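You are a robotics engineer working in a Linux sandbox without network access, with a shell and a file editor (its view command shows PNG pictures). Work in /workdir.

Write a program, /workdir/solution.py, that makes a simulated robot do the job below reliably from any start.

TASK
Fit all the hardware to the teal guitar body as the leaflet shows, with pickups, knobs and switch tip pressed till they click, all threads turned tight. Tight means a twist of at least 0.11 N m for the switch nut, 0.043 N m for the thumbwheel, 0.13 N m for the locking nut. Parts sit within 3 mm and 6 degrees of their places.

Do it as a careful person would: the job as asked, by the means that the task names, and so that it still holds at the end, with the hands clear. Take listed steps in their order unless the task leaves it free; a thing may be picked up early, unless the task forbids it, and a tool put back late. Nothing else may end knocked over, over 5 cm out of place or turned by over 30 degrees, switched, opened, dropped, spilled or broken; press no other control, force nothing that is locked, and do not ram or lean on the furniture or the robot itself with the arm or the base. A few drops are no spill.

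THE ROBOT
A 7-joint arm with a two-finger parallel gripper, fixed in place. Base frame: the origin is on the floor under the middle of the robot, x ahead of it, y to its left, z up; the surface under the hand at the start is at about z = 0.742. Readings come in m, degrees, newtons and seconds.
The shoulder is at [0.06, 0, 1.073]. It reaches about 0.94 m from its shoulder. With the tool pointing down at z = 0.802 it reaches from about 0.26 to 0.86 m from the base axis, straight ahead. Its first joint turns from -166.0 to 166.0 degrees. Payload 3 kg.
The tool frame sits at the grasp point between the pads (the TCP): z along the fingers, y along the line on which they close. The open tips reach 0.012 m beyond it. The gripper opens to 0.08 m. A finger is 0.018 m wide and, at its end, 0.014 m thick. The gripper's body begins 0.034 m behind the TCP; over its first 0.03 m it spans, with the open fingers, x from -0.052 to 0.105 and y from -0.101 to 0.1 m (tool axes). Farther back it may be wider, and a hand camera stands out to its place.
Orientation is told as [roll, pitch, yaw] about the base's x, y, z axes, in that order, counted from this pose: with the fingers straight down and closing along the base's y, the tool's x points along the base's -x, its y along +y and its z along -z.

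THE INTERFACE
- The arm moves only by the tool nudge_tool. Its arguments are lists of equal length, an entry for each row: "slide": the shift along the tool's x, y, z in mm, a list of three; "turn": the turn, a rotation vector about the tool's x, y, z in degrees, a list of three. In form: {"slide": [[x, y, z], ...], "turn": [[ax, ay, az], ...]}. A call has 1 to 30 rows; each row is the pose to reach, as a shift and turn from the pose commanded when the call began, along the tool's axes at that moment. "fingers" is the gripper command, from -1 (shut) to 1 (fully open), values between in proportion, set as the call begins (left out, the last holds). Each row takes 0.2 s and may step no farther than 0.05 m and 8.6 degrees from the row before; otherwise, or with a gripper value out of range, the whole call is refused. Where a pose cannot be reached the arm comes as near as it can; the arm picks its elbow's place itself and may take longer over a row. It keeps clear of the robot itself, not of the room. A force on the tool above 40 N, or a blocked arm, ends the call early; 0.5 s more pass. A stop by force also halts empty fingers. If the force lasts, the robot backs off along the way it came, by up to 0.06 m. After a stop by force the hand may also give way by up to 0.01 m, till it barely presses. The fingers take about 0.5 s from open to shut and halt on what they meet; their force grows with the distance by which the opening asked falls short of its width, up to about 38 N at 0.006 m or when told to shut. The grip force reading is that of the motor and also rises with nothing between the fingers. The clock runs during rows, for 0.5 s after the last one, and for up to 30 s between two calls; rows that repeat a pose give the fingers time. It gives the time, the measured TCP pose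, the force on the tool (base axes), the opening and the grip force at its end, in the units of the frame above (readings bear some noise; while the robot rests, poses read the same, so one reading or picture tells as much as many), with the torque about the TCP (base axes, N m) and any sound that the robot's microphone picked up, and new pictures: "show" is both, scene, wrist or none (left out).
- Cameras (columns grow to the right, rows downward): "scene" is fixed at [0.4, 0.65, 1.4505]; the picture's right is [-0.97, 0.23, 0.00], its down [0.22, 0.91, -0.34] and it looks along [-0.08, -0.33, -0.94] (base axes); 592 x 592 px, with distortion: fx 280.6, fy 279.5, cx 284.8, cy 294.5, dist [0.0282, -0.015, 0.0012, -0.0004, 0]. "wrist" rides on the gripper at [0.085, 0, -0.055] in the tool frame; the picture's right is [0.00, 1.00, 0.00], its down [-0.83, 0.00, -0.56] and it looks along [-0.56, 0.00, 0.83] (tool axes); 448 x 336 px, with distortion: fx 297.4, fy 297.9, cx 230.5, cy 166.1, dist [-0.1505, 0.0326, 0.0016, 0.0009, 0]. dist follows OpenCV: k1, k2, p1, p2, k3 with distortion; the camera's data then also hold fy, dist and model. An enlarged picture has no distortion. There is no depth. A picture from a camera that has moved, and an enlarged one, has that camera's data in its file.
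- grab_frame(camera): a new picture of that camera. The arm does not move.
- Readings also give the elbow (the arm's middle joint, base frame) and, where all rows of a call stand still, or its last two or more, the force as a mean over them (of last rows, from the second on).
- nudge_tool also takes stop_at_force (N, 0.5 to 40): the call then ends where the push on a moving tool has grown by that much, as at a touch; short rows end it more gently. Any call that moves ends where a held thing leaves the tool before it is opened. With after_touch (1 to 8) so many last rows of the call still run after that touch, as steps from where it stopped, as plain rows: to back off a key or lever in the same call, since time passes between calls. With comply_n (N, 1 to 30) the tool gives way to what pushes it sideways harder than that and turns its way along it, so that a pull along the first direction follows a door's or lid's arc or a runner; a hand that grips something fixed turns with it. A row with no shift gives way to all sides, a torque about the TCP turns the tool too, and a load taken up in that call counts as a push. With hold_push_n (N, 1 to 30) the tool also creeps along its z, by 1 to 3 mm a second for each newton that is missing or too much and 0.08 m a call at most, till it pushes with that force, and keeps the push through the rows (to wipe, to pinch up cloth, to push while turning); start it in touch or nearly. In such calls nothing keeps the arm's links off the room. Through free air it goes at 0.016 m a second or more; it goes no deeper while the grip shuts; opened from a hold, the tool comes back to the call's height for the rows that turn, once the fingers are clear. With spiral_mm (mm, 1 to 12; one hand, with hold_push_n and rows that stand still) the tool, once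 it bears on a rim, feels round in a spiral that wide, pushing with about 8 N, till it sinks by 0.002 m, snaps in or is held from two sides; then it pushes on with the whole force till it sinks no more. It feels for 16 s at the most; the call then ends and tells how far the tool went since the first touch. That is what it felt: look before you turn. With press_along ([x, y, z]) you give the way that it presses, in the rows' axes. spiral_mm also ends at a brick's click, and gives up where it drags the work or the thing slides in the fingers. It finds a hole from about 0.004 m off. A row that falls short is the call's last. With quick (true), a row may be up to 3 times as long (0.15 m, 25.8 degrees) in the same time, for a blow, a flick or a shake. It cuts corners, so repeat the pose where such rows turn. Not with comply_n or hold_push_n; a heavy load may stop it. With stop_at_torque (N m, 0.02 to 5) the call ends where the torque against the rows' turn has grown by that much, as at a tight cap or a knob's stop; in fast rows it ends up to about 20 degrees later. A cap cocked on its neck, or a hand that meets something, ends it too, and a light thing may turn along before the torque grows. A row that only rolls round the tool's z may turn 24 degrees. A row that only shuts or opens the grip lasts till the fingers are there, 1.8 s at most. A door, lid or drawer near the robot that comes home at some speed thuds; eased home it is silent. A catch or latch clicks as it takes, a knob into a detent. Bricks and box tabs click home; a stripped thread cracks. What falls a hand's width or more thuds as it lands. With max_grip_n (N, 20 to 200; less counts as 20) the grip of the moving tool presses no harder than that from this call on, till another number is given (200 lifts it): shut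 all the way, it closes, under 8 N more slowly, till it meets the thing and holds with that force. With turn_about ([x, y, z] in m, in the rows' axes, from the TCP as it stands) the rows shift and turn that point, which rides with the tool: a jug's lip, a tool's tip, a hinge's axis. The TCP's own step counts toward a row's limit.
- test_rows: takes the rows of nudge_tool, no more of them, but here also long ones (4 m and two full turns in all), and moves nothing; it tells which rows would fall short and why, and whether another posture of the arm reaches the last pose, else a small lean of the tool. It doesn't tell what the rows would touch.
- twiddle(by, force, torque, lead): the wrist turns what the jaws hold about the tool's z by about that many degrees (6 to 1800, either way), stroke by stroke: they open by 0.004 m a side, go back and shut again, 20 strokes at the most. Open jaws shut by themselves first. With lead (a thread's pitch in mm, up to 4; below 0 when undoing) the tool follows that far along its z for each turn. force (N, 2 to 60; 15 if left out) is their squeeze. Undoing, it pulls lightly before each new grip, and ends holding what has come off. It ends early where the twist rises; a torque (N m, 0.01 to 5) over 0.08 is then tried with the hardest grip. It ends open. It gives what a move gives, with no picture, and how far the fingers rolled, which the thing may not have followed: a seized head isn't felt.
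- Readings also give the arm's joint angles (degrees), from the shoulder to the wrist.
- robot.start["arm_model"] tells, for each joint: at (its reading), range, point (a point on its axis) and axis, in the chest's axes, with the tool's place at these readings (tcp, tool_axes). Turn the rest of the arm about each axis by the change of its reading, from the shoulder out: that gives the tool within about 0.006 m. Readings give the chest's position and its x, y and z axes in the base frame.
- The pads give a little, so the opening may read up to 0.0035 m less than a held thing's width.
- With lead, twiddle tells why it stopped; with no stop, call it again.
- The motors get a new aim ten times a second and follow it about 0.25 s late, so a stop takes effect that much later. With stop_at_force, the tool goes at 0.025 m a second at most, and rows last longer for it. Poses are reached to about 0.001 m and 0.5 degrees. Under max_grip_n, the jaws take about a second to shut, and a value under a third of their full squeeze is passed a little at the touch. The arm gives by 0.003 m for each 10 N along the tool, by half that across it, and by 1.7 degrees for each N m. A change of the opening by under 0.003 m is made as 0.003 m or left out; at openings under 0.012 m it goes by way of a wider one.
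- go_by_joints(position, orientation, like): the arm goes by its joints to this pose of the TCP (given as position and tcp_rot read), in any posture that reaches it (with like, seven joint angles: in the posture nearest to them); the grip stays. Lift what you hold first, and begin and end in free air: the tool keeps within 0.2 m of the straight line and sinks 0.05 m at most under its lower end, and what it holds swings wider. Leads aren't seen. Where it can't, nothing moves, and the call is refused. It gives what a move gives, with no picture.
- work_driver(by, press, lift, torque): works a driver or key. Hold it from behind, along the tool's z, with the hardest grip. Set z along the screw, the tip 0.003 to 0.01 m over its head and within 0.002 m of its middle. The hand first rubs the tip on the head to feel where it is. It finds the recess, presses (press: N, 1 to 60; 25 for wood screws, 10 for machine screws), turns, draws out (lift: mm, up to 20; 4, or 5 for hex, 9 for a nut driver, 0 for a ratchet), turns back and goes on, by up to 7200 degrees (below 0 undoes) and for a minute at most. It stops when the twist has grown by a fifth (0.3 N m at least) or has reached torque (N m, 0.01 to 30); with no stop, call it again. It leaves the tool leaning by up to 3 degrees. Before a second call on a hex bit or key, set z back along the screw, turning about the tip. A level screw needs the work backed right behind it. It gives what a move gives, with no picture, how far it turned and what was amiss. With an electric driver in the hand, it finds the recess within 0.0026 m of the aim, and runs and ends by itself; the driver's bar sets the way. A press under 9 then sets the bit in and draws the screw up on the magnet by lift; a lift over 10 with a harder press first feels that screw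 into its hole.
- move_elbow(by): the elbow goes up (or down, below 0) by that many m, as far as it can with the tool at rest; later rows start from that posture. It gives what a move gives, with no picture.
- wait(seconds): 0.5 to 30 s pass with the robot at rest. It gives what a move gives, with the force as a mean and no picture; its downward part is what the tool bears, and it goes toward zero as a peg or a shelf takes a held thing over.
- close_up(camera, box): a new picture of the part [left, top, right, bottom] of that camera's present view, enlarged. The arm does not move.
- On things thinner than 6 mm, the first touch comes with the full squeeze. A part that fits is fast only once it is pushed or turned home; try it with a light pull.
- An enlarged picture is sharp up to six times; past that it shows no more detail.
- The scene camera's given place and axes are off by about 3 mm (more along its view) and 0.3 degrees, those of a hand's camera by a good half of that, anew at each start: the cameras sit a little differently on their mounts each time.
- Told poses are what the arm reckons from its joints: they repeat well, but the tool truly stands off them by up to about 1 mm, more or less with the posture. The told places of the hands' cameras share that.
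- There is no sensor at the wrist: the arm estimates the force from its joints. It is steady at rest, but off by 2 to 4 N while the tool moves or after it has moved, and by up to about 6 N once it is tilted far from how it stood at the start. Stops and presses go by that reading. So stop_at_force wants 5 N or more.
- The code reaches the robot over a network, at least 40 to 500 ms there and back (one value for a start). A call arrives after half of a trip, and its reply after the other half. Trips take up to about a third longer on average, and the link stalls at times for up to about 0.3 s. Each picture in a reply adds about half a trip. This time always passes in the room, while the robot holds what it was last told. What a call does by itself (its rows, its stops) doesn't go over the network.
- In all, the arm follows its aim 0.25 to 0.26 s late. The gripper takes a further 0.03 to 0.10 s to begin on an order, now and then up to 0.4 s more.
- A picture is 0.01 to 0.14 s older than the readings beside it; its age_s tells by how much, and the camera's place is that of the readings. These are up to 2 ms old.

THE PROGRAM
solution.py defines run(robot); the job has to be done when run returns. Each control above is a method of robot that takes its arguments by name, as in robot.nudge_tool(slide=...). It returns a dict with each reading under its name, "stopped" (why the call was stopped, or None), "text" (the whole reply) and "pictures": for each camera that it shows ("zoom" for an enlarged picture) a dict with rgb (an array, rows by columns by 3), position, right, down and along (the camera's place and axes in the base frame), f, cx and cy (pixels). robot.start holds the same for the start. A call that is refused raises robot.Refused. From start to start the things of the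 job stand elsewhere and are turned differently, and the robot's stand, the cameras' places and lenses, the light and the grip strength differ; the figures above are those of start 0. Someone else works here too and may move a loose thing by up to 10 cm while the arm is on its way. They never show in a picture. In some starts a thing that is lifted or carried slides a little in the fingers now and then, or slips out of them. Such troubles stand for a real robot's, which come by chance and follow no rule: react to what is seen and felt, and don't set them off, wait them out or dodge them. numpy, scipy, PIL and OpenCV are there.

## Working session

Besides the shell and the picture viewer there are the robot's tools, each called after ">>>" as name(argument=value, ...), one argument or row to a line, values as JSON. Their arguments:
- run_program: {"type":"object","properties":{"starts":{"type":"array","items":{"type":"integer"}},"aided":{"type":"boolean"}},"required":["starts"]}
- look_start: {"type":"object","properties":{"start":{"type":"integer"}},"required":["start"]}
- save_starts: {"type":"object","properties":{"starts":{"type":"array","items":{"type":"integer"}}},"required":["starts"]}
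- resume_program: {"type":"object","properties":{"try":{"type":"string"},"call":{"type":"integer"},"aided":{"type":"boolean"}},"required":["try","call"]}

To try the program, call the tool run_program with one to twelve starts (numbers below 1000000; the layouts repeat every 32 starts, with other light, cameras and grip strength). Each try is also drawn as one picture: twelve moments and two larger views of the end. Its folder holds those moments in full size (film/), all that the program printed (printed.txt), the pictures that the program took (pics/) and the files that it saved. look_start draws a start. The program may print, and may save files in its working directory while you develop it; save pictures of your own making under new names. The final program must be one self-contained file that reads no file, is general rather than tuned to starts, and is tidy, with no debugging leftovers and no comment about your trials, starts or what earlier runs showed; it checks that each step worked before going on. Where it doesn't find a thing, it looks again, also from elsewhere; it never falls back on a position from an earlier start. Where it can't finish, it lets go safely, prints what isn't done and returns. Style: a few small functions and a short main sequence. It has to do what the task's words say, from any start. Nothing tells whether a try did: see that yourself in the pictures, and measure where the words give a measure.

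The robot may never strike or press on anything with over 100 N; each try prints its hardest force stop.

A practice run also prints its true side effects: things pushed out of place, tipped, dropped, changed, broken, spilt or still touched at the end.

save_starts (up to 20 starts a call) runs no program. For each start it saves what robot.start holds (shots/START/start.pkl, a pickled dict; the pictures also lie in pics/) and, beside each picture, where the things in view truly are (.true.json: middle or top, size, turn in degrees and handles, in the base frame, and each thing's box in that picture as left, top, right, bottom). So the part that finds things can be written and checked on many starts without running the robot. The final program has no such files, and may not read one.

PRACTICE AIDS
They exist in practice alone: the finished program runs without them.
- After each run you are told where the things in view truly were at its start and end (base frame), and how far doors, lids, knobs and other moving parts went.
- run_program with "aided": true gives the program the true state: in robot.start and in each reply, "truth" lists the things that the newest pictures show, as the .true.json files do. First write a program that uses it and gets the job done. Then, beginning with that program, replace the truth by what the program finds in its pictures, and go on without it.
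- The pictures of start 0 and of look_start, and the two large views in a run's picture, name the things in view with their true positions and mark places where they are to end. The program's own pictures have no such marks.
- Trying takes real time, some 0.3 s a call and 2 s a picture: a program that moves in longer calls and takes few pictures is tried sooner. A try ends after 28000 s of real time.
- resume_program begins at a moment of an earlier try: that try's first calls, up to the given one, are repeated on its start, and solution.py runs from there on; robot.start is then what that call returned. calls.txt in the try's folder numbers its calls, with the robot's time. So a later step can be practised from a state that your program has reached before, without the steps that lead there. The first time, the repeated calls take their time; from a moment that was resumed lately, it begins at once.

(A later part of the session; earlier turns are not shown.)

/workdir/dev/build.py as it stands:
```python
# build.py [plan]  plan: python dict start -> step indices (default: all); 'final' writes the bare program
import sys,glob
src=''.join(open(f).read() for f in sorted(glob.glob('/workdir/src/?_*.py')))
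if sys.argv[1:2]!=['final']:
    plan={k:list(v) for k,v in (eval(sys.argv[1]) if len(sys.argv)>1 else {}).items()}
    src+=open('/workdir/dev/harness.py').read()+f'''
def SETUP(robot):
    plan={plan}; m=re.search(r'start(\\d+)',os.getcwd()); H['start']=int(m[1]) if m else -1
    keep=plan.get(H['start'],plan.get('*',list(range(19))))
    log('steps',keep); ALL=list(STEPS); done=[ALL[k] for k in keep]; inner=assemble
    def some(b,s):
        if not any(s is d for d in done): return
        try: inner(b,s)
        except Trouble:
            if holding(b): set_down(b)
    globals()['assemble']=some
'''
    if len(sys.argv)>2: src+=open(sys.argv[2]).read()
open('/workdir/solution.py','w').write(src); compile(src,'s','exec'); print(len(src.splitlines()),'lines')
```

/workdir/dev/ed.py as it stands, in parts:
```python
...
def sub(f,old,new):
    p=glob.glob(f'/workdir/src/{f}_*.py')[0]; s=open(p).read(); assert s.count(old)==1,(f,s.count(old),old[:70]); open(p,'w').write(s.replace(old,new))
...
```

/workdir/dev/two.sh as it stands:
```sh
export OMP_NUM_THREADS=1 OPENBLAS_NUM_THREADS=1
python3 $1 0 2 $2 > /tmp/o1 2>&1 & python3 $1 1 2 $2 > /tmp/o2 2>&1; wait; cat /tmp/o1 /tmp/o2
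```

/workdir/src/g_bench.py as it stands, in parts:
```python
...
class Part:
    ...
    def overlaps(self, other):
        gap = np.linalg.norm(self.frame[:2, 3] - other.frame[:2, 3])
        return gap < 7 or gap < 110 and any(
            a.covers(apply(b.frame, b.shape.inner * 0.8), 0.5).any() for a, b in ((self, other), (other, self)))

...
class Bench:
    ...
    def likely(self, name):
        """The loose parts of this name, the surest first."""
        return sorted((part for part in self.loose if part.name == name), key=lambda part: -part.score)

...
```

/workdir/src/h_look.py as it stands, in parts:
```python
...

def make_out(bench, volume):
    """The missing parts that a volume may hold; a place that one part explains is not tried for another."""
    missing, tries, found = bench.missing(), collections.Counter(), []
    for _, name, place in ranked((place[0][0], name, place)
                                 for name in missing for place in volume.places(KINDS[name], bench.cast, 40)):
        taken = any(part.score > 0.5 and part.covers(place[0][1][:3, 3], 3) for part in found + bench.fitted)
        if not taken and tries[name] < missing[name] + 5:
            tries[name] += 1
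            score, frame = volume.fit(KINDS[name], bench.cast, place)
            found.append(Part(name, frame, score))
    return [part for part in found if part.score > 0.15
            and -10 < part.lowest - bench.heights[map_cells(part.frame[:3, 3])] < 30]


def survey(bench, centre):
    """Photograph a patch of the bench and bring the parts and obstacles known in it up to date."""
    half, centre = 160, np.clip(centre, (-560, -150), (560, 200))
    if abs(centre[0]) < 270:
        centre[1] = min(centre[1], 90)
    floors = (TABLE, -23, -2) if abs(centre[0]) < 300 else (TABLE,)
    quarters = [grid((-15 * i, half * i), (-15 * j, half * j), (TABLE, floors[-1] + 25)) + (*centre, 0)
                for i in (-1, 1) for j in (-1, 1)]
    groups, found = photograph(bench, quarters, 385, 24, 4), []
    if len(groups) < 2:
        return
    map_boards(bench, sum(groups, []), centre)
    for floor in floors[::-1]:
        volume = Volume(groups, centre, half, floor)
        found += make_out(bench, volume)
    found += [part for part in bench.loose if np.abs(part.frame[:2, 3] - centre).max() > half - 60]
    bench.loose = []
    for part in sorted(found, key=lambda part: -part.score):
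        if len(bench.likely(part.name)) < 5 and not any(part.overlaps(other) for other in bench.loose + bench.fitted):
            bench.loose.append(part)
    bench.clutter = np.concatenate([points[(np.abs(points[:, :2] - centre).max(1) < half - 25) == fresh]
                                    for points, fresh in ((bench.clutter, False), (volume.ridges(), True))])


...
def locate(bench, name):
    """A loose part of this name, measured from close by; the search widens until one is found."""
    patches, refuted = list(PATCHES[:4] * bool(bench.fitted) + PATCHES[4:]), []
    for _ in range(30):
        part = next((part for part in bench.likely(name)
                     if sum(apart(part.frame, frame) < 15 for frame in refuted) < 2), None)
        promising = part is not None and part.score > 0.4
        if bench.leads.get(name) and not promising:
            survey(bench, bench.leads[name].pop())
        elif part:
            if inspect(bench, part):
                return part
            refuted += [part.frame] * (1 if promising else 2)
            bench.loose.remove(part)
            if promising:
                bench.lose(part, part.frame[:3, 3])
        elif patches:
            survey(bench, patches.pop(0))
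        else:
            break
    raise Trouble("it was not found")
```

```bash
cd /workdir/dev; cat > p1.py <<'EOF'
from ed import *
sub('h','''def make_out(bench, volume):
    """The missing parts that a volume may hold; a place that one part explains is not tried for another."""
    missing, tries, found = bench.missing(), collections.Counter(), []
''','''def make_out(bench, volume, wanted):
    """The missing parts that a volume may hold; a place that one part explains is not tried for another."""
    missing, tries, found = bench.missing(), collections.Counter({wanted: -14}), []
''')
sub('h','missing[name] + 5:','missing[name] + 6:')
sub('h','''def survey(bench, centre):
    """Photograph a patch of the bench and bring the parts and obstacles known in it up to date."""''',
'''def survey(bench, centre, wanted=None):
    """Photograph a patch of the bench and bring the parts and obstacles known in it up to date."""''')
sub('h','make_out(bench, volume)\n','make_out(bench, volume, wanted)\n')
sub('h','''        if len(bench.likely(part.name)) < 5 and not any(part.overlaps(other) for other in bench.loose + bench.fitted):
            bench.loose.append(part)
''','''        rivals = [other for other in bench.loose if other.score > 0.42 or other.name == part.name] + bench.fitted
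        if len(bench.likely(part.name)) < (12 if part.name == wanted else 6) and not any(map(part.overlaps, rivals)):
            bench.loose.append(part)
''')
sub('h','for _ in range(30):','for _ in range(45):')
sub('h','survey(bench, bench.leads[name].pop())','survey(bench, bench.leads[name].pop(), name)')
sub('h','survey(bench, patches.pop(0))','survey(bench, patches.pop(0), name)')
EOF
python3 p1.py; cat ed.py; cat ../src/j_fit.py; cat harness.py
```

```text
import glob
def sub(f,old,new):
    p=glob.glob(f'/workdir/src/{f}_*.py')[0]; s=open(p).read(); assert s.count(old)==1,(f,s.count(old),old[:70]); open(p,'w').write(s.replace(old,new))
def between(f,a,b,new):
    p=glob.glob(f'/workdir/src/{f}_*.py')[0]; s=open(p).read(); i=s.index(a); j=s.index(b,i+1) if b else len(s); open(p,'w').write(s[:i]+new+s[j:])


# ---------------------------------------------------------------- fitting

TWIST = 0.19  # N m, more than any of the threads needs
TURNS = 6  # from a thread's start to its end


def over(part, place, height):
    """The tool pose that holds the load upright at this height over its place."""
    rotation = turn(swing(upright(90) @ part.frame[:3, 2], Z)) @ upright(90)
    if not part.shape.round:
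        askew = wrapped(2 * (heading(place[:3, 1]) - heading(rotation @ part.frame[:3, 1]))) / 2
        rotation = turn(Z * askew) @ rotation
    return pose(place[:3, 3] + Z * height - rotation @ part.frame[:3, 3], rotation)


def lower(bench, step, place):
    """Bring the load down onto its seat, feeling round if it lands on the rim; tells whether it went on."""
    arm, part, clicks = bench.arm, bench.load, bench.arm.clicks

    def way_left():
        return (arm.tool @ part.frame)[2, 3] - place[2, 3] - step.touch

    arrived = travel(bench, over(part, place, step.over + 14))
    for _ in range(3):
        if not holding(bench) or not arrived:
            return False
        measure_load(bench)
        if not held_plainly(part):
            return False
        arm.move(over(part, place, step.over + 7), pace=8)
        arm.move(over(part, place, step.over + 2.5), pace=4)
        for attempt, force in enumerate((7, 14, 14, 14)):
            if attempt > 1:
                arm.feel()
            beyond = 1 if step.action == "lay" else 6
            arm.move(shifted(arm.tool, -Z * (way_left() + beyond)), pace=2, stop_at_force=force)
            if way_left() < 1.8 or arm.clicks > clicks or not holding(bench):
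                return holding(bench)
        arm.rise(step.over + 10 - step.touch - way_left(), pace=6)
    return False


def press(arm, clicks):
    """Press down, harder each time, until there is one more click than counted."""
    for force in (12, 20, 30):
        arm.move(shifted(arm.tool, -Z * 22), pace=1.5, stop_at_force=force)
        if arm.clicks > clicks:
            break


def push(bench, part, clicks):
    """Press a part home with the shut fingertips."""
    top = part.frame[:3, 3] + Z * part.shape.size[2] / 2
    if touch_down(bench, pose(top + Z * 12, upright(90)), 0):
        press(bench.arm, clicks)


def screw(arm, step, place, height):
    """Run a threaded part down in long strokes, then tighten it; tells whether the twist was felt."""
    kind, pitch = KINDS[step.name], (step.touch - step.home) / TURNS
    width = kind.shape.size[0]

    def centre(height, yaw):
        arm.move(pose(place[:3, 3] + Z * (height + kind.lift), upright(yaw)), pace=8, opening=width + 9)

    centre(height, 90)
    for _ in range(int((height - step.home) / pitch * 360 / 285)):
        arm.roll(-185 - arm.wrist, 0, width + 9)
        arm.rows([pose(place[:3, 3] + Z * (height + kind.lift), upright(arm.posture(arm.tool)[6]))])
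        arm.roll(285, pitch * 285 / 360, width - 4)
        height -= pitch * 285 / 360
    arm.roll(-45 - arm.wrist, 0, width + 9)
    centre(step.home + 0.7, 135)
    arm.note(arm.robot.twiddle(by=480, force=32, torque=TWIST, lead=pitch))
    return "torque asked" in arm.stopped


def finish(bench, step, place, part, clicks):
    """Fasten a part that sits on its seat and look whether it is home."""
    arm, height = bench.arm, step.touch
    for attempt in range(3):
        if step.action == "screw":
            fast = screw(arm, step, place, height) or height < step.home + 1
        else:
            if attempt:
                push(bench, part, clicks)
            fast = step.action == "lay" or arm.clicks > clicks
        arm.rise(40)
        part.frame, part.score = shifted(place, Z * (step.home if fast else height)), 1
        if not inspect(bench, part):
            if fast and step.action != "lay":
                return True
            bench.lose(part, place[:3, 3])
            return False
        x, y, height = part.frame[:3, 3] - place[:3, 3]
        seated = np.hypot(x, y) < 2.5 and part.tilt < 6
        clicked = fast and step.action == "press"
        if fast and seated and height < step.home + 2 or clicked and attempt:
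            return True
        if step.action == "lay" or not (seated or clicked):
            bench.loose.append(part)
            return False
    raise Trouble("it would not go home")


def assemble(bench, step):
    """Do one step of the leaflet."""
    arm, place = bench.arm, measure_place(bench, step)
    for _ in range(6):
        part, clicks = fetch(bench, step.name), arm.clicks
        if lower(bench, step, place):
            if step.action == "press":
                press(arm, clicks)
            release(bench)
            if finish(bench, step, place, part, clicks):
                part.frame, part.score = shifted(place, Z * step.home), 1
                return bench.fitted.append(part)
        elif holding(bench):
            set_down(bench)
    raise Trouble("it would not go onto its place")


def withdraw(bench):
    """Put down what is held and take the hand clear."""
    if holding(bench):
        set_down(bench)
    travel(bench, pose((0, -120, 200), upright(90)))


def run(robot):
    bench = Bench(robot)
    try:
        find_body(bench)
    except Trouble as trouble:
        return print(f"Nothing is fitted: {trouble}.")
    try:
        find_leaflet(bench)
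        for centre in PATCHES[:4]:
            survey(bench, centre)
        for step in STEPS:
            assemble(bench, step)
        print("All the hardware is fitted.")
    except (Trouble, robot.Refused) as trouble:
        left = [step.name for step in STEPS[len(bench.fitted):]]
        print(f"Stopped at the {left[0]}: {trouble}. Not fitted: {', '.join(left)}.")
    withdraw(bench)


# ================================================================ practice harness
import pickle, time, os, signal, sys, traceback, re
np.set_printoptions(precision=1, suppress=True, linewidth=220)
LOG=open('log.txt','w'); H=dict(depth=0,t=0,n=0,truth=[],tag=[],shots=[],ov=0,bench=None,last={})
TN={'small pickup ring':'small ring','large pickup ring':'large ring','switch washer':'washer'}
def log(*a): print(f"{H['t']:6.0f} {H['n']:4d}",' '*H['depth'],*a,file=LOG,flush=True)
class Dog:
    def __init__(s,r,limit,calls):
        s.r,s.t0,s.limit,s.calls,s.start,s.Refused=r,time.time(),limit,calls,r.start,r.Refused; signal.alarm(limit+600)
    def __getattr__(s,k):
        if H['n']>s.calls or time.time()-s.t0>s.limit: raise SystemExit('watchdog')
        def call(**kw):
            H['n']+=1
            try: r=getattr(s.r,k)(**kw)
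            except s.Refused as e: log('REFUSED',k,e); raise
            H['t']=r.get('time_s',H['t']); H['last']=r
            if r.get('truth') is not None: H['truth']=r['truth']
            if r.get('heard'): log('heard',r['heard'])
            if k=='twiddle': log('twiddle',(r.get('stopped') or '')[:150],f"{r['position'][2]:.4f}")
            elif k=='go_by_joints': log('unwind',H.get('joints'),r['joint angles'])
            elif 'spiral_mm' in kw: log('spiral',r.get('stopped'),r['text'].split('chest axes')[-1][50:260].replace('\n',' | '),(inverse(H['bench'].arm.origin)@np.r_[np.array(r['position'])*1000,1])[:3],r['ft_force'])
            elif r.get('stopped'): log('stop',('touch' if 'changed by' in r['stopped'] else r['stopped'][:70]),'at',(inverse(H['bench'].arm.origin)@np.r_[np.array(r['position'])*1000,1])[:3])
            elif k=='nudge_tool' and 'short' in r['text']: log('short',r['joint angles'],(inverse(H['bench'].arm.origin)@np.r_[np.array(r['position'])*1000,1])[:3])
            H['joints']=r.get('joint angles',H.get('joints'))
            if kw.get('fingers')==-1: H['shut']=r['grip_width']*1000
            return r
        return call
def true_near(name,frame):
    T=H['truth']; T=T['things'] if isinstance(T,dict) else T; o=H['bench'].arm.origin; out=[]
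    for t in T:
        if 'centre' not in t: continue
        d=frame[:3,3]-apply(inverse(o),np.array(t['centre'])*1000)
        if np.linalg.norm(d)<30: out.append((np.linalg.norm(d),f"[{TN.get(t['name'],t['name'])} err {d} tilt {t.get('tilt')} yaw {wrapped(t.get('yaw',0)-heading(o[:3,0])):.0f}]"))
    return min(out)[1] if out else '[no truth]'
def P(f): return f'{f[:3,3]} tilt {angle(f[:3,2],Z):.0f} yaw {heading(f[:3,0]):.0f}'
def G(f): return f'{f[:3,3]} axis {turn_vector(turn(swing(-Z,f[:3,2])))}'
def show(name,sh,T,vs):
    for v in vs:
        I=v.rgb[...,::-1].copy()
        for p in v.project(apply(T,visible(sh,T,v)[::2,0]))[0]: cv2.circle(I,(int(p[0]*8+.5),int(p[1]*8+.5)),7,(0,0,255),-1,cv2.LINE_AA,3)
        H['ov']+=1; cv2.imwrite(f"o{H['ov']:03d}_{name.replace(' ','')}.jpg",I[::-1,::-1],[1,80])
_vinit=View.__init__
def vinit(s,picture,frame,screens=()):
    _vinit(s,picture,frame,screens); H['views']=H.get('views',[])[-7:]+[s]
    H['shots'].append(dict(jpg=cv2.imencode('.jpg',s.rgb[...,::-1],[1,95])[1],f=s.f,c=s.centre,frame=frame,clear=cv2.imencode('.png',s.clear)[1],tag=list(H['tag']),n=H['n'],truth=H['truth']))
View.__init__=vinit
def wrap(name,before=None,after=None):
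    fn=globals()[name]
    def w(*a,**k):
        tag=before(*a,**k) if before else None
        if tag is not None: log(name,tag); H['depth']+=1
        H['tag'].append((name,H['n'],str(tag)))
        try: r=fn(*a,**k)
        except Trouble as e: log(name,'TROUBLE',e); raise
        finally:
            H['tag'].pop()
            if tag is not None: H['depth']-=1
        if after:
            m=after(r,*a,**k)
            if m is not None: log(name,'->',m)
        return r
    globals()[name]=w
def a_views(r,*a,**k): H['close']=r; H['supports']=[]
def a_refine(r,*a,**k): H['support']=r[0]; H.setdefault('supports',[]).append(round(r[0],2))
def b_inspect(b,p): H.setdefault('looks',[]).append(dict(n=H['n'],name=p.name,guess=p.frame,score=p.score,cast=b.cast))
def a_inspect(r,b,p):
    H['looks'][-1].update(end=H['n'],frame=p.frame,ok=r,after=p.score,truth=true_near(p.name,p.frame))
    show(('in_' if r else 'no_')+p.name,p.shape,p.frame,H['close']); return f"{p.name} {r} score {p.score:.2f} {H['supports'][:1]+H['supports'][-5:]} {P(p.frame)} {true_near(p.name,p.frame)}"
def a_seat(r,b,s):
    if s in H.setdefault('seen',[]): return None
    H['seen'].append(s); show('seat',s.shape,r,H['close']); return f"{s.spot} off {r[:3,3]-s.spot} yaw {heading(r[:3,0]):.1f} {H['supports']}"
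def b_load(b): H['was']=b.load.frame; H['supports']=[]
def a_load(r,b):
    p=b.load; show('hand_'+p.name,p.shape,p.frame,H['views'][-1:]); return f"{G(p.frame)} was {H['was'][:3,3]} w {b.arm.width:.1f} {H['supports']} {true_near(p.name,b.arm.tool@p.frame)}"
def a_survey(r,b,c):
    return f"cpu {time.process_time():.0f} clutter {len(b.clutter)} "+'; '.join(f'{p.name} {p.score:.2f} {p.frame[:3,3].round().astype(int)} {p.tilt:.0f}' for p in b.loose if np.abs(p.frame[:2,3]-c).max()<160)
def a_plan(r,b,p):
    c,tool,op=r
    if tool is None: return 'none'
    return f"cost {c:.0f} lean {angle(tool[:3,2],-Z):.0f} yaw {b.arm.posture(tool)[6]:.0f} open {op:.0f} {G(inverse(tool)@p.frame)} depths {b.relief(p).depths(apply(tool,np.r_[PALM,finger_points(op-9,op)]))} reach {b.arm.overreach(tool):.0f}"
def a_travel(r,b,goal,**k):
    if not r: return f"MISSED {goal[:3,3]} at {b.arm.tool[:3,3]} joints {H['last'].get('joint angles')}"
def b_find(b): H['bench']=b; return ''
def where(b):
    p=b.load; return f"w {b.arm.width:.1f} part at {P(b.arm.tool@p.frame)}" if p else f"w {b.arm.width:.1f} empty"
wrap('refine',None,a_refine); wrap('close_views',None,a_views); wrap('inspect',b_inspect,a_inspect); wrap('measure_seat',None,a_seat); wrap('measure_load',b_load,a_load)
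wrap('survey',lambda b,c:np.round(c),a_survey); wrap('plan_grasp',None,a_plan); wrap('travel',None,a_travel)
wrap('find_body',b_find,lambda r,b:f"{P(b.arm.origin)} support {H['support']:.2f} cast {(b.cast*100).round()} shoulder {b.arm.shoulder}")
wrap('calibrate',None,lambda r,b:f"{(b.arm.mount@inverse(LENS))[:3,3]} {H['supports']}")
wrap('assemble',lambda b,s:f'==== {s.name} {s.seats[0].spot}',lambda r,b,s:f'cpu {time.process_time():.0f} real {time.time()-H["t0"]:.0f}')
wrap('drag',lambda b,p:P(p.frame),lambda r,b,p:P(p.frame)); wrap('plan_drag',None,lambda r,b,p:f'cost {r[0]:.0f} pull {r[2]}'); wrap('touch_down',lambda b,t,*o:f'{t[:3,3]} lean {angle(t[:3,2],-Z):.0f} yaw {b.arm.posture(t)[6]:.0f} depths {b.relief().depths(apply(t,PALM))} reach {b.arm.overreach(t):.0f}',lambda r,*a:r)
wrap('pick',None,lambda r,b,p,*a:f"{r} shut {H.pop('shut',-1):.1f} {where(b)}"); wrap('set_down',lambda b:''); wrap('topple',lambda b,p:'')
wrap('lower',None,lambda r,b,s,pl:f'{r} {where(b)} place {pl[:3,3]}'); wrap('press',None,lambda r,a,c:f"{r} tool {a.tool[:3,3]} {where(H['bench'])}")
wrap('screw',lambda a,s,p,h:f'from {h:.1f}',lambda r,*a:r); wrap('finish',None,lambda r,*a:r); wrap('push',lambda b,p,c:'')
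_run=run
def run(robot):
    H['t0']=time.time(); m=re.search(r'start(\d+)',os.getcwd()); log(os.getcwd(),os.cpu_count())
    SETUP(robot)
    try: _run(Dog(robot,LIMIT,3500))
    except BaseException: log(traceback.format_exc()); print(traceback.format_exc()[-600:])
    finally:
        pickle.dump(dict(shots=H['shots'],looks=H.get('looks'),origin=H['bench'].arm.origin,start=robot.start),open('shots.pkl','wb')); print('real',round(time.time()-H['t0']),'cpu',round(time.process_time()),'robot',round(H['t']),'calls',H['n'])
LIMIT=3900
def SETUP(robot): pass
def a_leaf(r,b):
    if 'views' not in H: return
    show('leaflet',LEAFLET,b.leaflet,H['views'][-2:]); return f"{b.leaflet[:3,3]} yaw {heading(b.leaflet[:3,0]):.1f} support {H['support']:.2f}"
wrap('find_leaflet',None,a_leaf)
```

```bash
cd /workdir/dev; time bash two.sh bs.py
```

```text
020; 15; 39s n17; spacer #1 0.37 t4/90; | ph; bridge pickup 0.31; switch nut 0.21
020; 22; 38s n16; bridge #0 0.34 t7/0; switch tip #0 0.36 t89/90; | ph; washer 0.25; large ring 0.24
020; 31; 39s n19; | ph; bridge pickup 0.32; neck pickup 0.25
020; 44; 38s n16; bridge #0 0.36 t91/90; | ph; bridge pickup 0.32; locking nut 0.30
020; 55; 39s n19; | ph; bridge pickup 0.32; bridge pickup 0.30
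020; 62; 39s n17; bridge #0 0.33 t89/90; | ph; locking nut 0.37; switch nut 0.36
022; 10; 37s n17; | ph; thumbwheel 0.26; locking nut 0.25
022; 16; 37s n16; | ph; bridge pickup 0.33; locking nut 0.29
022; 19; 38s n16; | ph; volume knob 0.40; small ring 0.31
022; 24; 37s n19; locking nut #1 0.22 t10/87; volume knob #1 0.33 t1/0; | ph; bridge pickup 0.31; bridge pickup 0.30
022; 49; 38s n18; | ph; large ring 0.29; neck pickup 0.24
022; 91; 37s n16; | ph; bridge pickup 0.30; bridge pickup 0.29
020; 17; 39s n19; | ph; bridge pickup 0.31; washer 0.23
020; 3; 37s n19; | ph; bridge pickup 0.31; bridge pickup 0.28
020; 37; 39s n18; bridge #0 0.33 t6/8; | ph; bridge pickup 0.31; locking nut 0.28
020; 53; 38s n18; | ph; bridge pickup 0.33; locking nut 0.27
020; 59; 38s n19; | ph; bridge pickup 0.31; bridge pickup 0.30
020; 8; 39s n17; | ph; bridge pickup 0.31; thumbwheel 0.28
022; 11; 38s n18; | ph; small ring 0.33; bridge pickup 0.28
022; 18; 39s n16; | ph; bridge pickup 0.30; locking nut 0.28
022; 20; 39s n18; | ph; bridge pickup 0.27; neck pickup 0.24
022; 26; 37s n16; locking nut #1 0.25 t12/87; | ph; bridge pickup 0.30; neck pickup 0.25
022; 54; 37s n18; bridge #0 0.24 t1/0; switch tip #0 0.27 t88/90; | ph; washer 0.24; large ring 0.23
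022; 94; 39s n19; bridge #0 0.18 t101/90; | ph; locking nut 0.38; switch nut 0.36
real	7m39.024s
user	15m0.404s
sys	0m2.193s
```

```bash
cd /workdir/dev; sed -i 's/def a_survey(r,b,c):/def a_survey(r,b,c,*w):/; s/lambda b,c:np.round(c),a_survey/lambda b,c,*w:f"{np.round(c)} {w}",a_survey/' harness.py; python3 build.py; time python3 dry.py 22 | tail -5; grep -c . /tmp/dry/log.txt; grep -E "TROUBLE|Traceback|MISSED" /tmp/dry/log.txt | head; cat ../src/i_grasp.py
```

```text
1775 lines
All the hardware is fitted.
real 18 cpu 19 robot 1188 calls 654
[np.float64(-206.09001037690467), np.float64(100.00000000000006)]
268


# ---------------------------------------------------------------- picking up and setting down

MOST_LEAN = 48
PAD_SWEEP = grid((-6, -2, 2, 6), np.arange(-45, 45, 0.75), (-2, 4, 7, 9.6))


def laid(rotation, up):
    """A long part's axes, renamed so that z is whichever of its four long sides faces most nearly this way."""
    return max((rotation @ turn(Y * roll) for roll in (0, 90, 180, 270)), key=lambda axes: axes[:, 2] @ up)


def grasp_options(part):
    """Tool poses that would grasp a part, and what is awkward about each, the least awkward first."""
    size = part.shape.size
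    if part.shape.round:
        axes = turn(Z * heading(part.frame[:3, 2])) @ turn(Y * part.tilt)
        spins, slides = [(spin, 0) for spin in range(0, 360, 10)], (0, -3, 3, -6, 6)
    else:
        axes, slides = laid(part.frame[:3, :3], Z), np.array([0, -0.15, 0.15, -0.3, 0.3]) * size[1]
        spins = [(90 + spin + skew, abs(skew) + spin % 180 / 2)
                 for spin in range(0, 360, 90 if size[1] < 70 else 180) for skew in (0, -12, 12, -24, 24)]
    spin, pitch, roll = grid(range(len(spins)), range(-176, 180, 8), (0, -9, 9, -18, 18, -27, 27)).T
    spin, skew = np.array(spins)[spin].T
    rotations = axes @ Rotation.from_euler("ZYX", np.c_[spin, 180 + pitch, roll], degrees=True).as_matrix()
    lean = np.degrees(np.arccos(np.clip(-rotations[:, 2, 2], -1, 1)))
    left_over = np.maximum(np.abs(pitch) - MOST_LEAN, 0)
    topples = left_over > np.degrees(np.arctan2(size[0], size[2])) - 12
    awkward = 0.25 * lean + 1.5 * np.abs(roll) + skew + 0.5 * left_over + 30 * topples
    options = [(awkward[k] + 2 * abs(extra) + 0.5 * abs(along) + 25 * bool(along or pitch[k]), k, along, extra)
               for k in np.nonzero(lean < 50)[0] for along in slides
               for extra in (0, -1.5, 1.2, *(-4.5, -9)[:int(size[2] / 12)])]
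    for cost, k, along, extra in sorted(options):
        depth = extra + (min(part.kind.lift, 9) if pitch[k] and part.shape.round else part.kind.lift)
        spot = part.frame[:3, 3] + along * (rotations[k][:, 0] if part.shape.round else axes[:, 1])
        yield cost, pose(spot - rotations[k][:, 2] * depth, rotations[k])


def in_fingers(part, tool):
    """The pose in the tool's frame that a part takes as the pads close on it."""
    held = inverse(tool) @ part.frame
    if part.shape.round:
        align = swing(held[:3, 2], held[:3, 2] * (1, 0, 1))
    else:
        across = held[:3, np.abs(held[1, :3]).argmax()]
        align = swing(across, Y * np.sign(across[1]))
    return pose(held[:3, 3] * (1, 0, 1), turn(align) @ held[:3, :3])


def standing(up):
    """The tool's rotation that brings a direction in its frame as near to the vertical as the hand can lean."""
    lean = swing(upright(180) @ up, Z)
    return turn(unit(lean) * min(np.linalg.norm(lean), MOST_LEAN)) @ upright(180)


def breadth(part, held):
    """The size of the part's main block along the line on which the fingers close, were it held like this."""
    (_, core, radius, low, high), line = part.shape.blocks[0], np.abs(held[1, :3])
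    return 2 * (core @ line[:2] + radius * np.hypot(*line[:2])) + (high - low) * line[2]


def pinch(part, tool):
    """Where along their way the two pads would meet a part, or None if they would miss its flanks."""
    held, back = in_fingers(part, tool), inverse(part.frame) @ tool
    swept = apply(back, PAD_SWEEP)
    inside = part.shape.distance(swept) < 0.3
    if inside.any() and np.ptp(swept[inside] @ held[1, :3]) > 0.96 * breadth(part, held) - 1:
        return PAD_SWEEP[inside, 1].min(), PAD_SWEEP[inside, 1].max()


def plan_grasp(bench, part):
    """The least awkward grasp that is within reach and clear of other things: its cost, pose and opening."""
    arm, relief, clutter, plans = bench.arm, bench.relief(part), bench.unknowns(part), [(400, None, None)]
    cloud = apply(part.frame, part.shape.points[::5])
    floor = part.lowest + min(part.kind.lift + part.shape.size[2] / 2 - 12.2, 0.5)
    for cost, tool in grasp_options(part):
        if cost > plans[-1][0]:
            break
        palm = relief.risk(apply(tool, np.r_[PALM, PALM[::3] - Z * 25]))
        if cost + palm > plans[-1][0]:
            continue
        strain = arm.overreach(tool)
        cost += 0.3 * max(strain + 20, 0) + 20 * sum(near(tool, failed, 8, 25) for failed in part.failed)
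        flanks = cost + palm < plans[-1][0] and strain < 0 and pinch(part, tool)
        local = apply(inverse(tool), cloud)
        if not flanks or np.ptp(flanks) > 72 or local[:, 2].min() < -28:
            continue
        tool, width = tool @ pose(Y * np.mean(flanks)), np.ptp(flanks)
        fingers = apply(tool, finger_points(width - 2, width + 7))
        cost += palm + relief.risk(np.r_[fingers, fingers[::3] - tool[:3, 2] * 25])
        cost += np.minimum(clutter.depths(fingers), 6) @ (1.5, 1, 0.4) + 8 * max(floor - fingers[:, 2].min(), 0)
        cost += 0.005 * abs(arm.posture(tool)[6] - 90)
        if part.shape.round and part.tilt > 50:
            down = standing(part.frame[:3, 2] @ tool[:3, :3])[2]
            cost += 4 * max((local @ down).min() - (finger_points(0, 0) @ down).min(), 0)
        if cost < plans[-1][0]:
            plans.append((cost, tool, width + 7))
    return plans[-1]


def holding(bench):
    """Whether the fingers still hold the load; if they don't, it is noted as lost here."""
    arm, part = bench.arm, bench.load
    if part and arm.width < 0.6 * breadth(part, part.frame):
        bench.lose(part, arm.tool[:3, 3])
        bench.load = None
    return bench.load is not None


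def release(bench):
    arm, part = bench.arm, bench.load
    part.frame, part.score, part.failed, bench.load = arm.tool @ part.frame, 1, [], None
    arm.grip(arm.width + 8)


def pick(bench, part, tool, opening):
    """Grasp a part and lift it; tells whether it came."""
    arm = bench.arm
    part.failed.append(tool)
    if not travel(bench, tool @ pose(-Z * 35), opening=opening):
        return False
    if arm.move(tool @ pose(-Z * 12), pace=10, stop_at_force=9) or apart(arm.tool, tool) < 14:
        arm.move(tool, pace=3, stop_at_force=8) or arm.move(tool, pace=1, stop_at_force=8)
    if pinch(part, arm.tool @ pose(Z * 1.6)):
        held = in_fingers(part, arm.tool)
        arm.grip(0)
        if breadth(part, held) - 4 < arm.width < opening - 4:
            bench.loose.remove(part)
            bench.clutter = bench.clutter[~part.covers(bench.clutter, 4)]
            part.cocked = not near(arm.tool @ held, part.frame, np.inf, 7)
            part.frame, bench.load = held, part
            arm.rise(35)
            return holding(bench)
        arm.grip(opening)
    arm.move(tool @ pose(-Z * 35), pace=12)
    return False


def measure_load(bench):
    """Look how the load sits between the fingers."""
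    part, fits = bench.load, []
    view = bench.arm.shoot_hand(part.shape.box(part.frame, 6))
    for pitch in (0, -12, 12, -25, 25):
        guess = pose(part.frame[:3, 3], turn(Y * pitch) @ part.frame[:3, :3])
        guess = slide(part.shape, guess, [view], (4.5, 0, 4.5), 0.6)
        support, frame = refine(part.shape, guess, [view], FINE, (2, 0.3, 2, 2, 8, 2), part.frame)
        fits.append((support - 0.01 * apart(frame, part.frame) - 0.002 * angle(frame[:3, 2], part.frame[:3, 2]), frame))
    part.frame = best(fits + [(0.2, part.frame)])[1]


def held_plainly(part):
    """Whether the load sits upright and centred in the fingers, ready to be fitted."""
    (along, _, depth), square = part.frame[:3, 3], part.shape.round or abs(part.frame[1, 0]) > 0.9
    return (square and not part.cocked and angle(part.frame[:3, 2], -Z) < 10
            and abs(along) < 2 + part.shape.size[1] / 15 and -2.5 < depth - part.kind.lift < 4)


def resting_pose(bench, yaw):
    """The tool pose that stands the load on the free place, as upright as the hand can lean."""
    part = bench.load
    up = part.frame[:3, 2] if part.shape.round else laid(part.frame[:3, :3], -Z)[:, 2]
    rotation = turn(Z * yaw) @ standing(up)
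    lowest = (np.r_[apply(part.frame, part.shape.points), finger_points(*[bench.arm.width] * 2)] @ rotation[2]).min()
    return pose(REST - rotation @ part.frame[:3, 3] * (1, 1, 0) - Z * lowest, rotation)


def set_down(bench):
    """Put the load down on the free place of the body's top."""
    arm, part, relief = bench.arm, bench.load, bench.relief()
    hand = np.r_[PALM, finger_points(arm.width, arm.width + 8), apply(part.frame, part.shape.inner)]

    def cost(yaw):
        tool = resting_pose(bench, yaw)
        strain = arm.overreach(tool)
        return relief.depths(apply(tool, hand)) @ (20, 3, 1) + abs(yaw) / 60 + 1000 * (strain > 0) + max(strain + 40, 0)

    yaw = min(range(-180, 180, 15), key=cost)
    arrived = travel(bench, shifted(resting_pose(bench, yaw), Z * 30))
    if not holding(bench):
        return
    if arrived:
        measure_load(bench)
        arm.move(shifted(resting_pose(bench, yaw), Z * 7), pace=8)
    arm.move(shifted(arm.tool, -Z * (15 if arrived else arm.tool[2, 3] - TABLE)), pace=1.5, stop_at_force=6)
    release(bench)
    arm.rise(40)
    if arrived and part.tilt < 45:
        part.frame = pose(REST + Z * part.shape.size[2] / 2, turn(swing(part.frame[:3, 2], Z)) @ part.frame[:3, :3])
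    bench.loose.append(part)


def touch_down(bench, tool, opening, aside=0.0):
    """Come down on something with the fingertips, expecting it at this pose; tells whether it was felt."""
    return (travel(bench, shifted(tool, Z * 25 + aside), opening=opening)
            and bench.arm.move(shifted(tool, Z * 7 + aside), shifted(tool, Z * 6), pace=6, stop_at_force=9)
            and not bench.arm.move(shifted(tool, -Z * 6), pace=1, stop_at_force=6))


def fingertip_poses(spot):
    """Tool poses that set the tip of one wide-open finger on a spot."""
    for yaw, pitch, roll, side in grid(range(0, 360, 10), range(-40, 41, 4), (0, 8, 16), (-1, 1)):
        rotation = upright(yaw) @ turn(Y * pitch) @ turn(X * roll * side)
        tip = np.array([0, 47 * side, 12]) + (8, 6, 0) * np.sign(-rotation[2].round(2))
        yield pose(spot - rotation @ tip, rotation)


def plan_drag(bench, part):
    """The least awkward way to draw a part toward open ground: its cost, the tool's pose and the pull."""
    relief, clutter, hand = bench.relief(part), bench.unknowns(part), np.r_[PALM, finger_points(80, 80)]
    cloud = apply(part.frame, part.shape.points[::3])
    top = np.r_[part.frame[:2, 3], cloud[:, 2].max()]
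    ground = REST if part.lowest > CAVITY_FLOOR else np.array([np.copysign(320, top[0]), 60, 0])

    def hindrance(pull):
        swept = np.concatenate([cloud + Z * 2 + pull * share for share in np.linspace(0.2, 1, 5)])
        gain = np.linalg.norm((top - ground)[:2]) - np.linalg.norm((top + pull - ground)[:2])
        return 3 * relief.depths(swept)[0] + 1.5 * clutter.depths(swept)[0] + np.linalg.norm(pull) - gain

    def awkwardness(tool, pull=X, shares=(0,)):
        points = apply(tool, hand)
        swept = np.concatenate([points + shift for shift in grid(shares, (0, 7)) @ (pull, Z)])
        swept = swept[~bench.behind_leaflet(swept)]
        return (relief.risk(swept) + 1.5 * clutter.depths(swept)[0] + angle(tool[:3, 2], -Z)
                + 5 * max(bench.arm.overreach(tool) + 15, 0))

    def whole(cost, pull, tool):
        return cost + awkwardness(tool, pull, (0, 0.33, 0.67)) + relief.risk(apply(tool, hand) + pull), tool, pull

    tools = sorted(fingertip_poses(top), key=awkwardness)[:60]
    pulls = [turn(Z * yaw) @ X * length for yaw in range(0, 360, 15) for length in (45, 70)]
    pulls = sorted(((hindrance(pull), pull) for pull in pulls), key=lambda option: option[0])[:24]
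    return min((whole(*option, tool) for option in pulls for tool in tools), key=lambda plan: plan[0])


def drag(bench, part):
    """Draw a part toward open ground with the tip of one finger on its top, if the hand has room for that."""
    arm, (cost, tool, pull) = bench.arm, plan_drag(bench, part)
    if cost > 400:
        return
    if touch_down(bench, tool, 80, pull):
        start = arm.tool
        arm.move(shifted(start, -Z * 2.5), shifted(start, pull - Z * 2.5), pace=4, stop_at_force=20)
        part.frame, part.failed = shifted(part.frame, (arm.tool - start)[:3, 3] * (1, 1, 0)), []
    if apart(arm.tool, tool) < 100:
        arm.move(shifted(arm.tool, Z * 6), shifted(tool, pull + Z * 7), pace=12)
    arm.rise(25)


def topple(bench, part):
    """Roll a long part that lies on its side over its lower edge, with the fingertips on the edge above it."""
    arm, (_, core, radius, low, high) = bench.arm, part.shape.blocks[0]
    ahead = unit(np.cross(part.frame[:3, 1], Z))
    ahead *= -np.copysign(1, ahead @ part.frame[:3, 2])
    corners = apply(part.frame, grid((-core[0] - radius, core[0] + radius), [0], (low, high)))
    edge, axis = corners[(corners @ (ahead - Z)).argmax()], np.cross(Z, ahead)
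    lever, rotation = Z * np.ptp(corners[:, 2]) - ahead * 3, upright(heading(ahead) % 180)
    if touch_down(bench, pose(edge + lever + ahead * 7.5 + Z * 12, rotation), 30):
        arm.move(*(shifted(arm.tool, turn(axis * tip) @ lever - lever - Z) for tip in range(0, 61, 10)), pace=3)
        part.frame = pose(edge - ahead * 4, turn(axis * 90)) @ shifted(part.frame, -edge)
    arm.rise(35)


def fetch(bench, name):
    """Get a part into a plain grasp, by way of open ground and the free place if it lies badly."""
    patience = 150
    for _ in range(14):
        part = locate(bench, name)
        if not part.shape.round and part.tilt > 55 and np.linalg.norm((part.frame[:3, 3] - REST)[:2]) < 14:
            topple(bench, part)
            continue
        cost, tool, opening = plan_grasp(bench, part)
        if tool is None or cost + 30 * len(part.failed) > patience:
            drag(bench, part)
            patience += 40
        elif pick(bench, part, tool, opening):
            if held_plainly(part):
                return part
            set_down(bench)
    raise Trouble("it could not be picked up")
real	0m18.834s
user	0m18.390s
sys	0m0.446s
```

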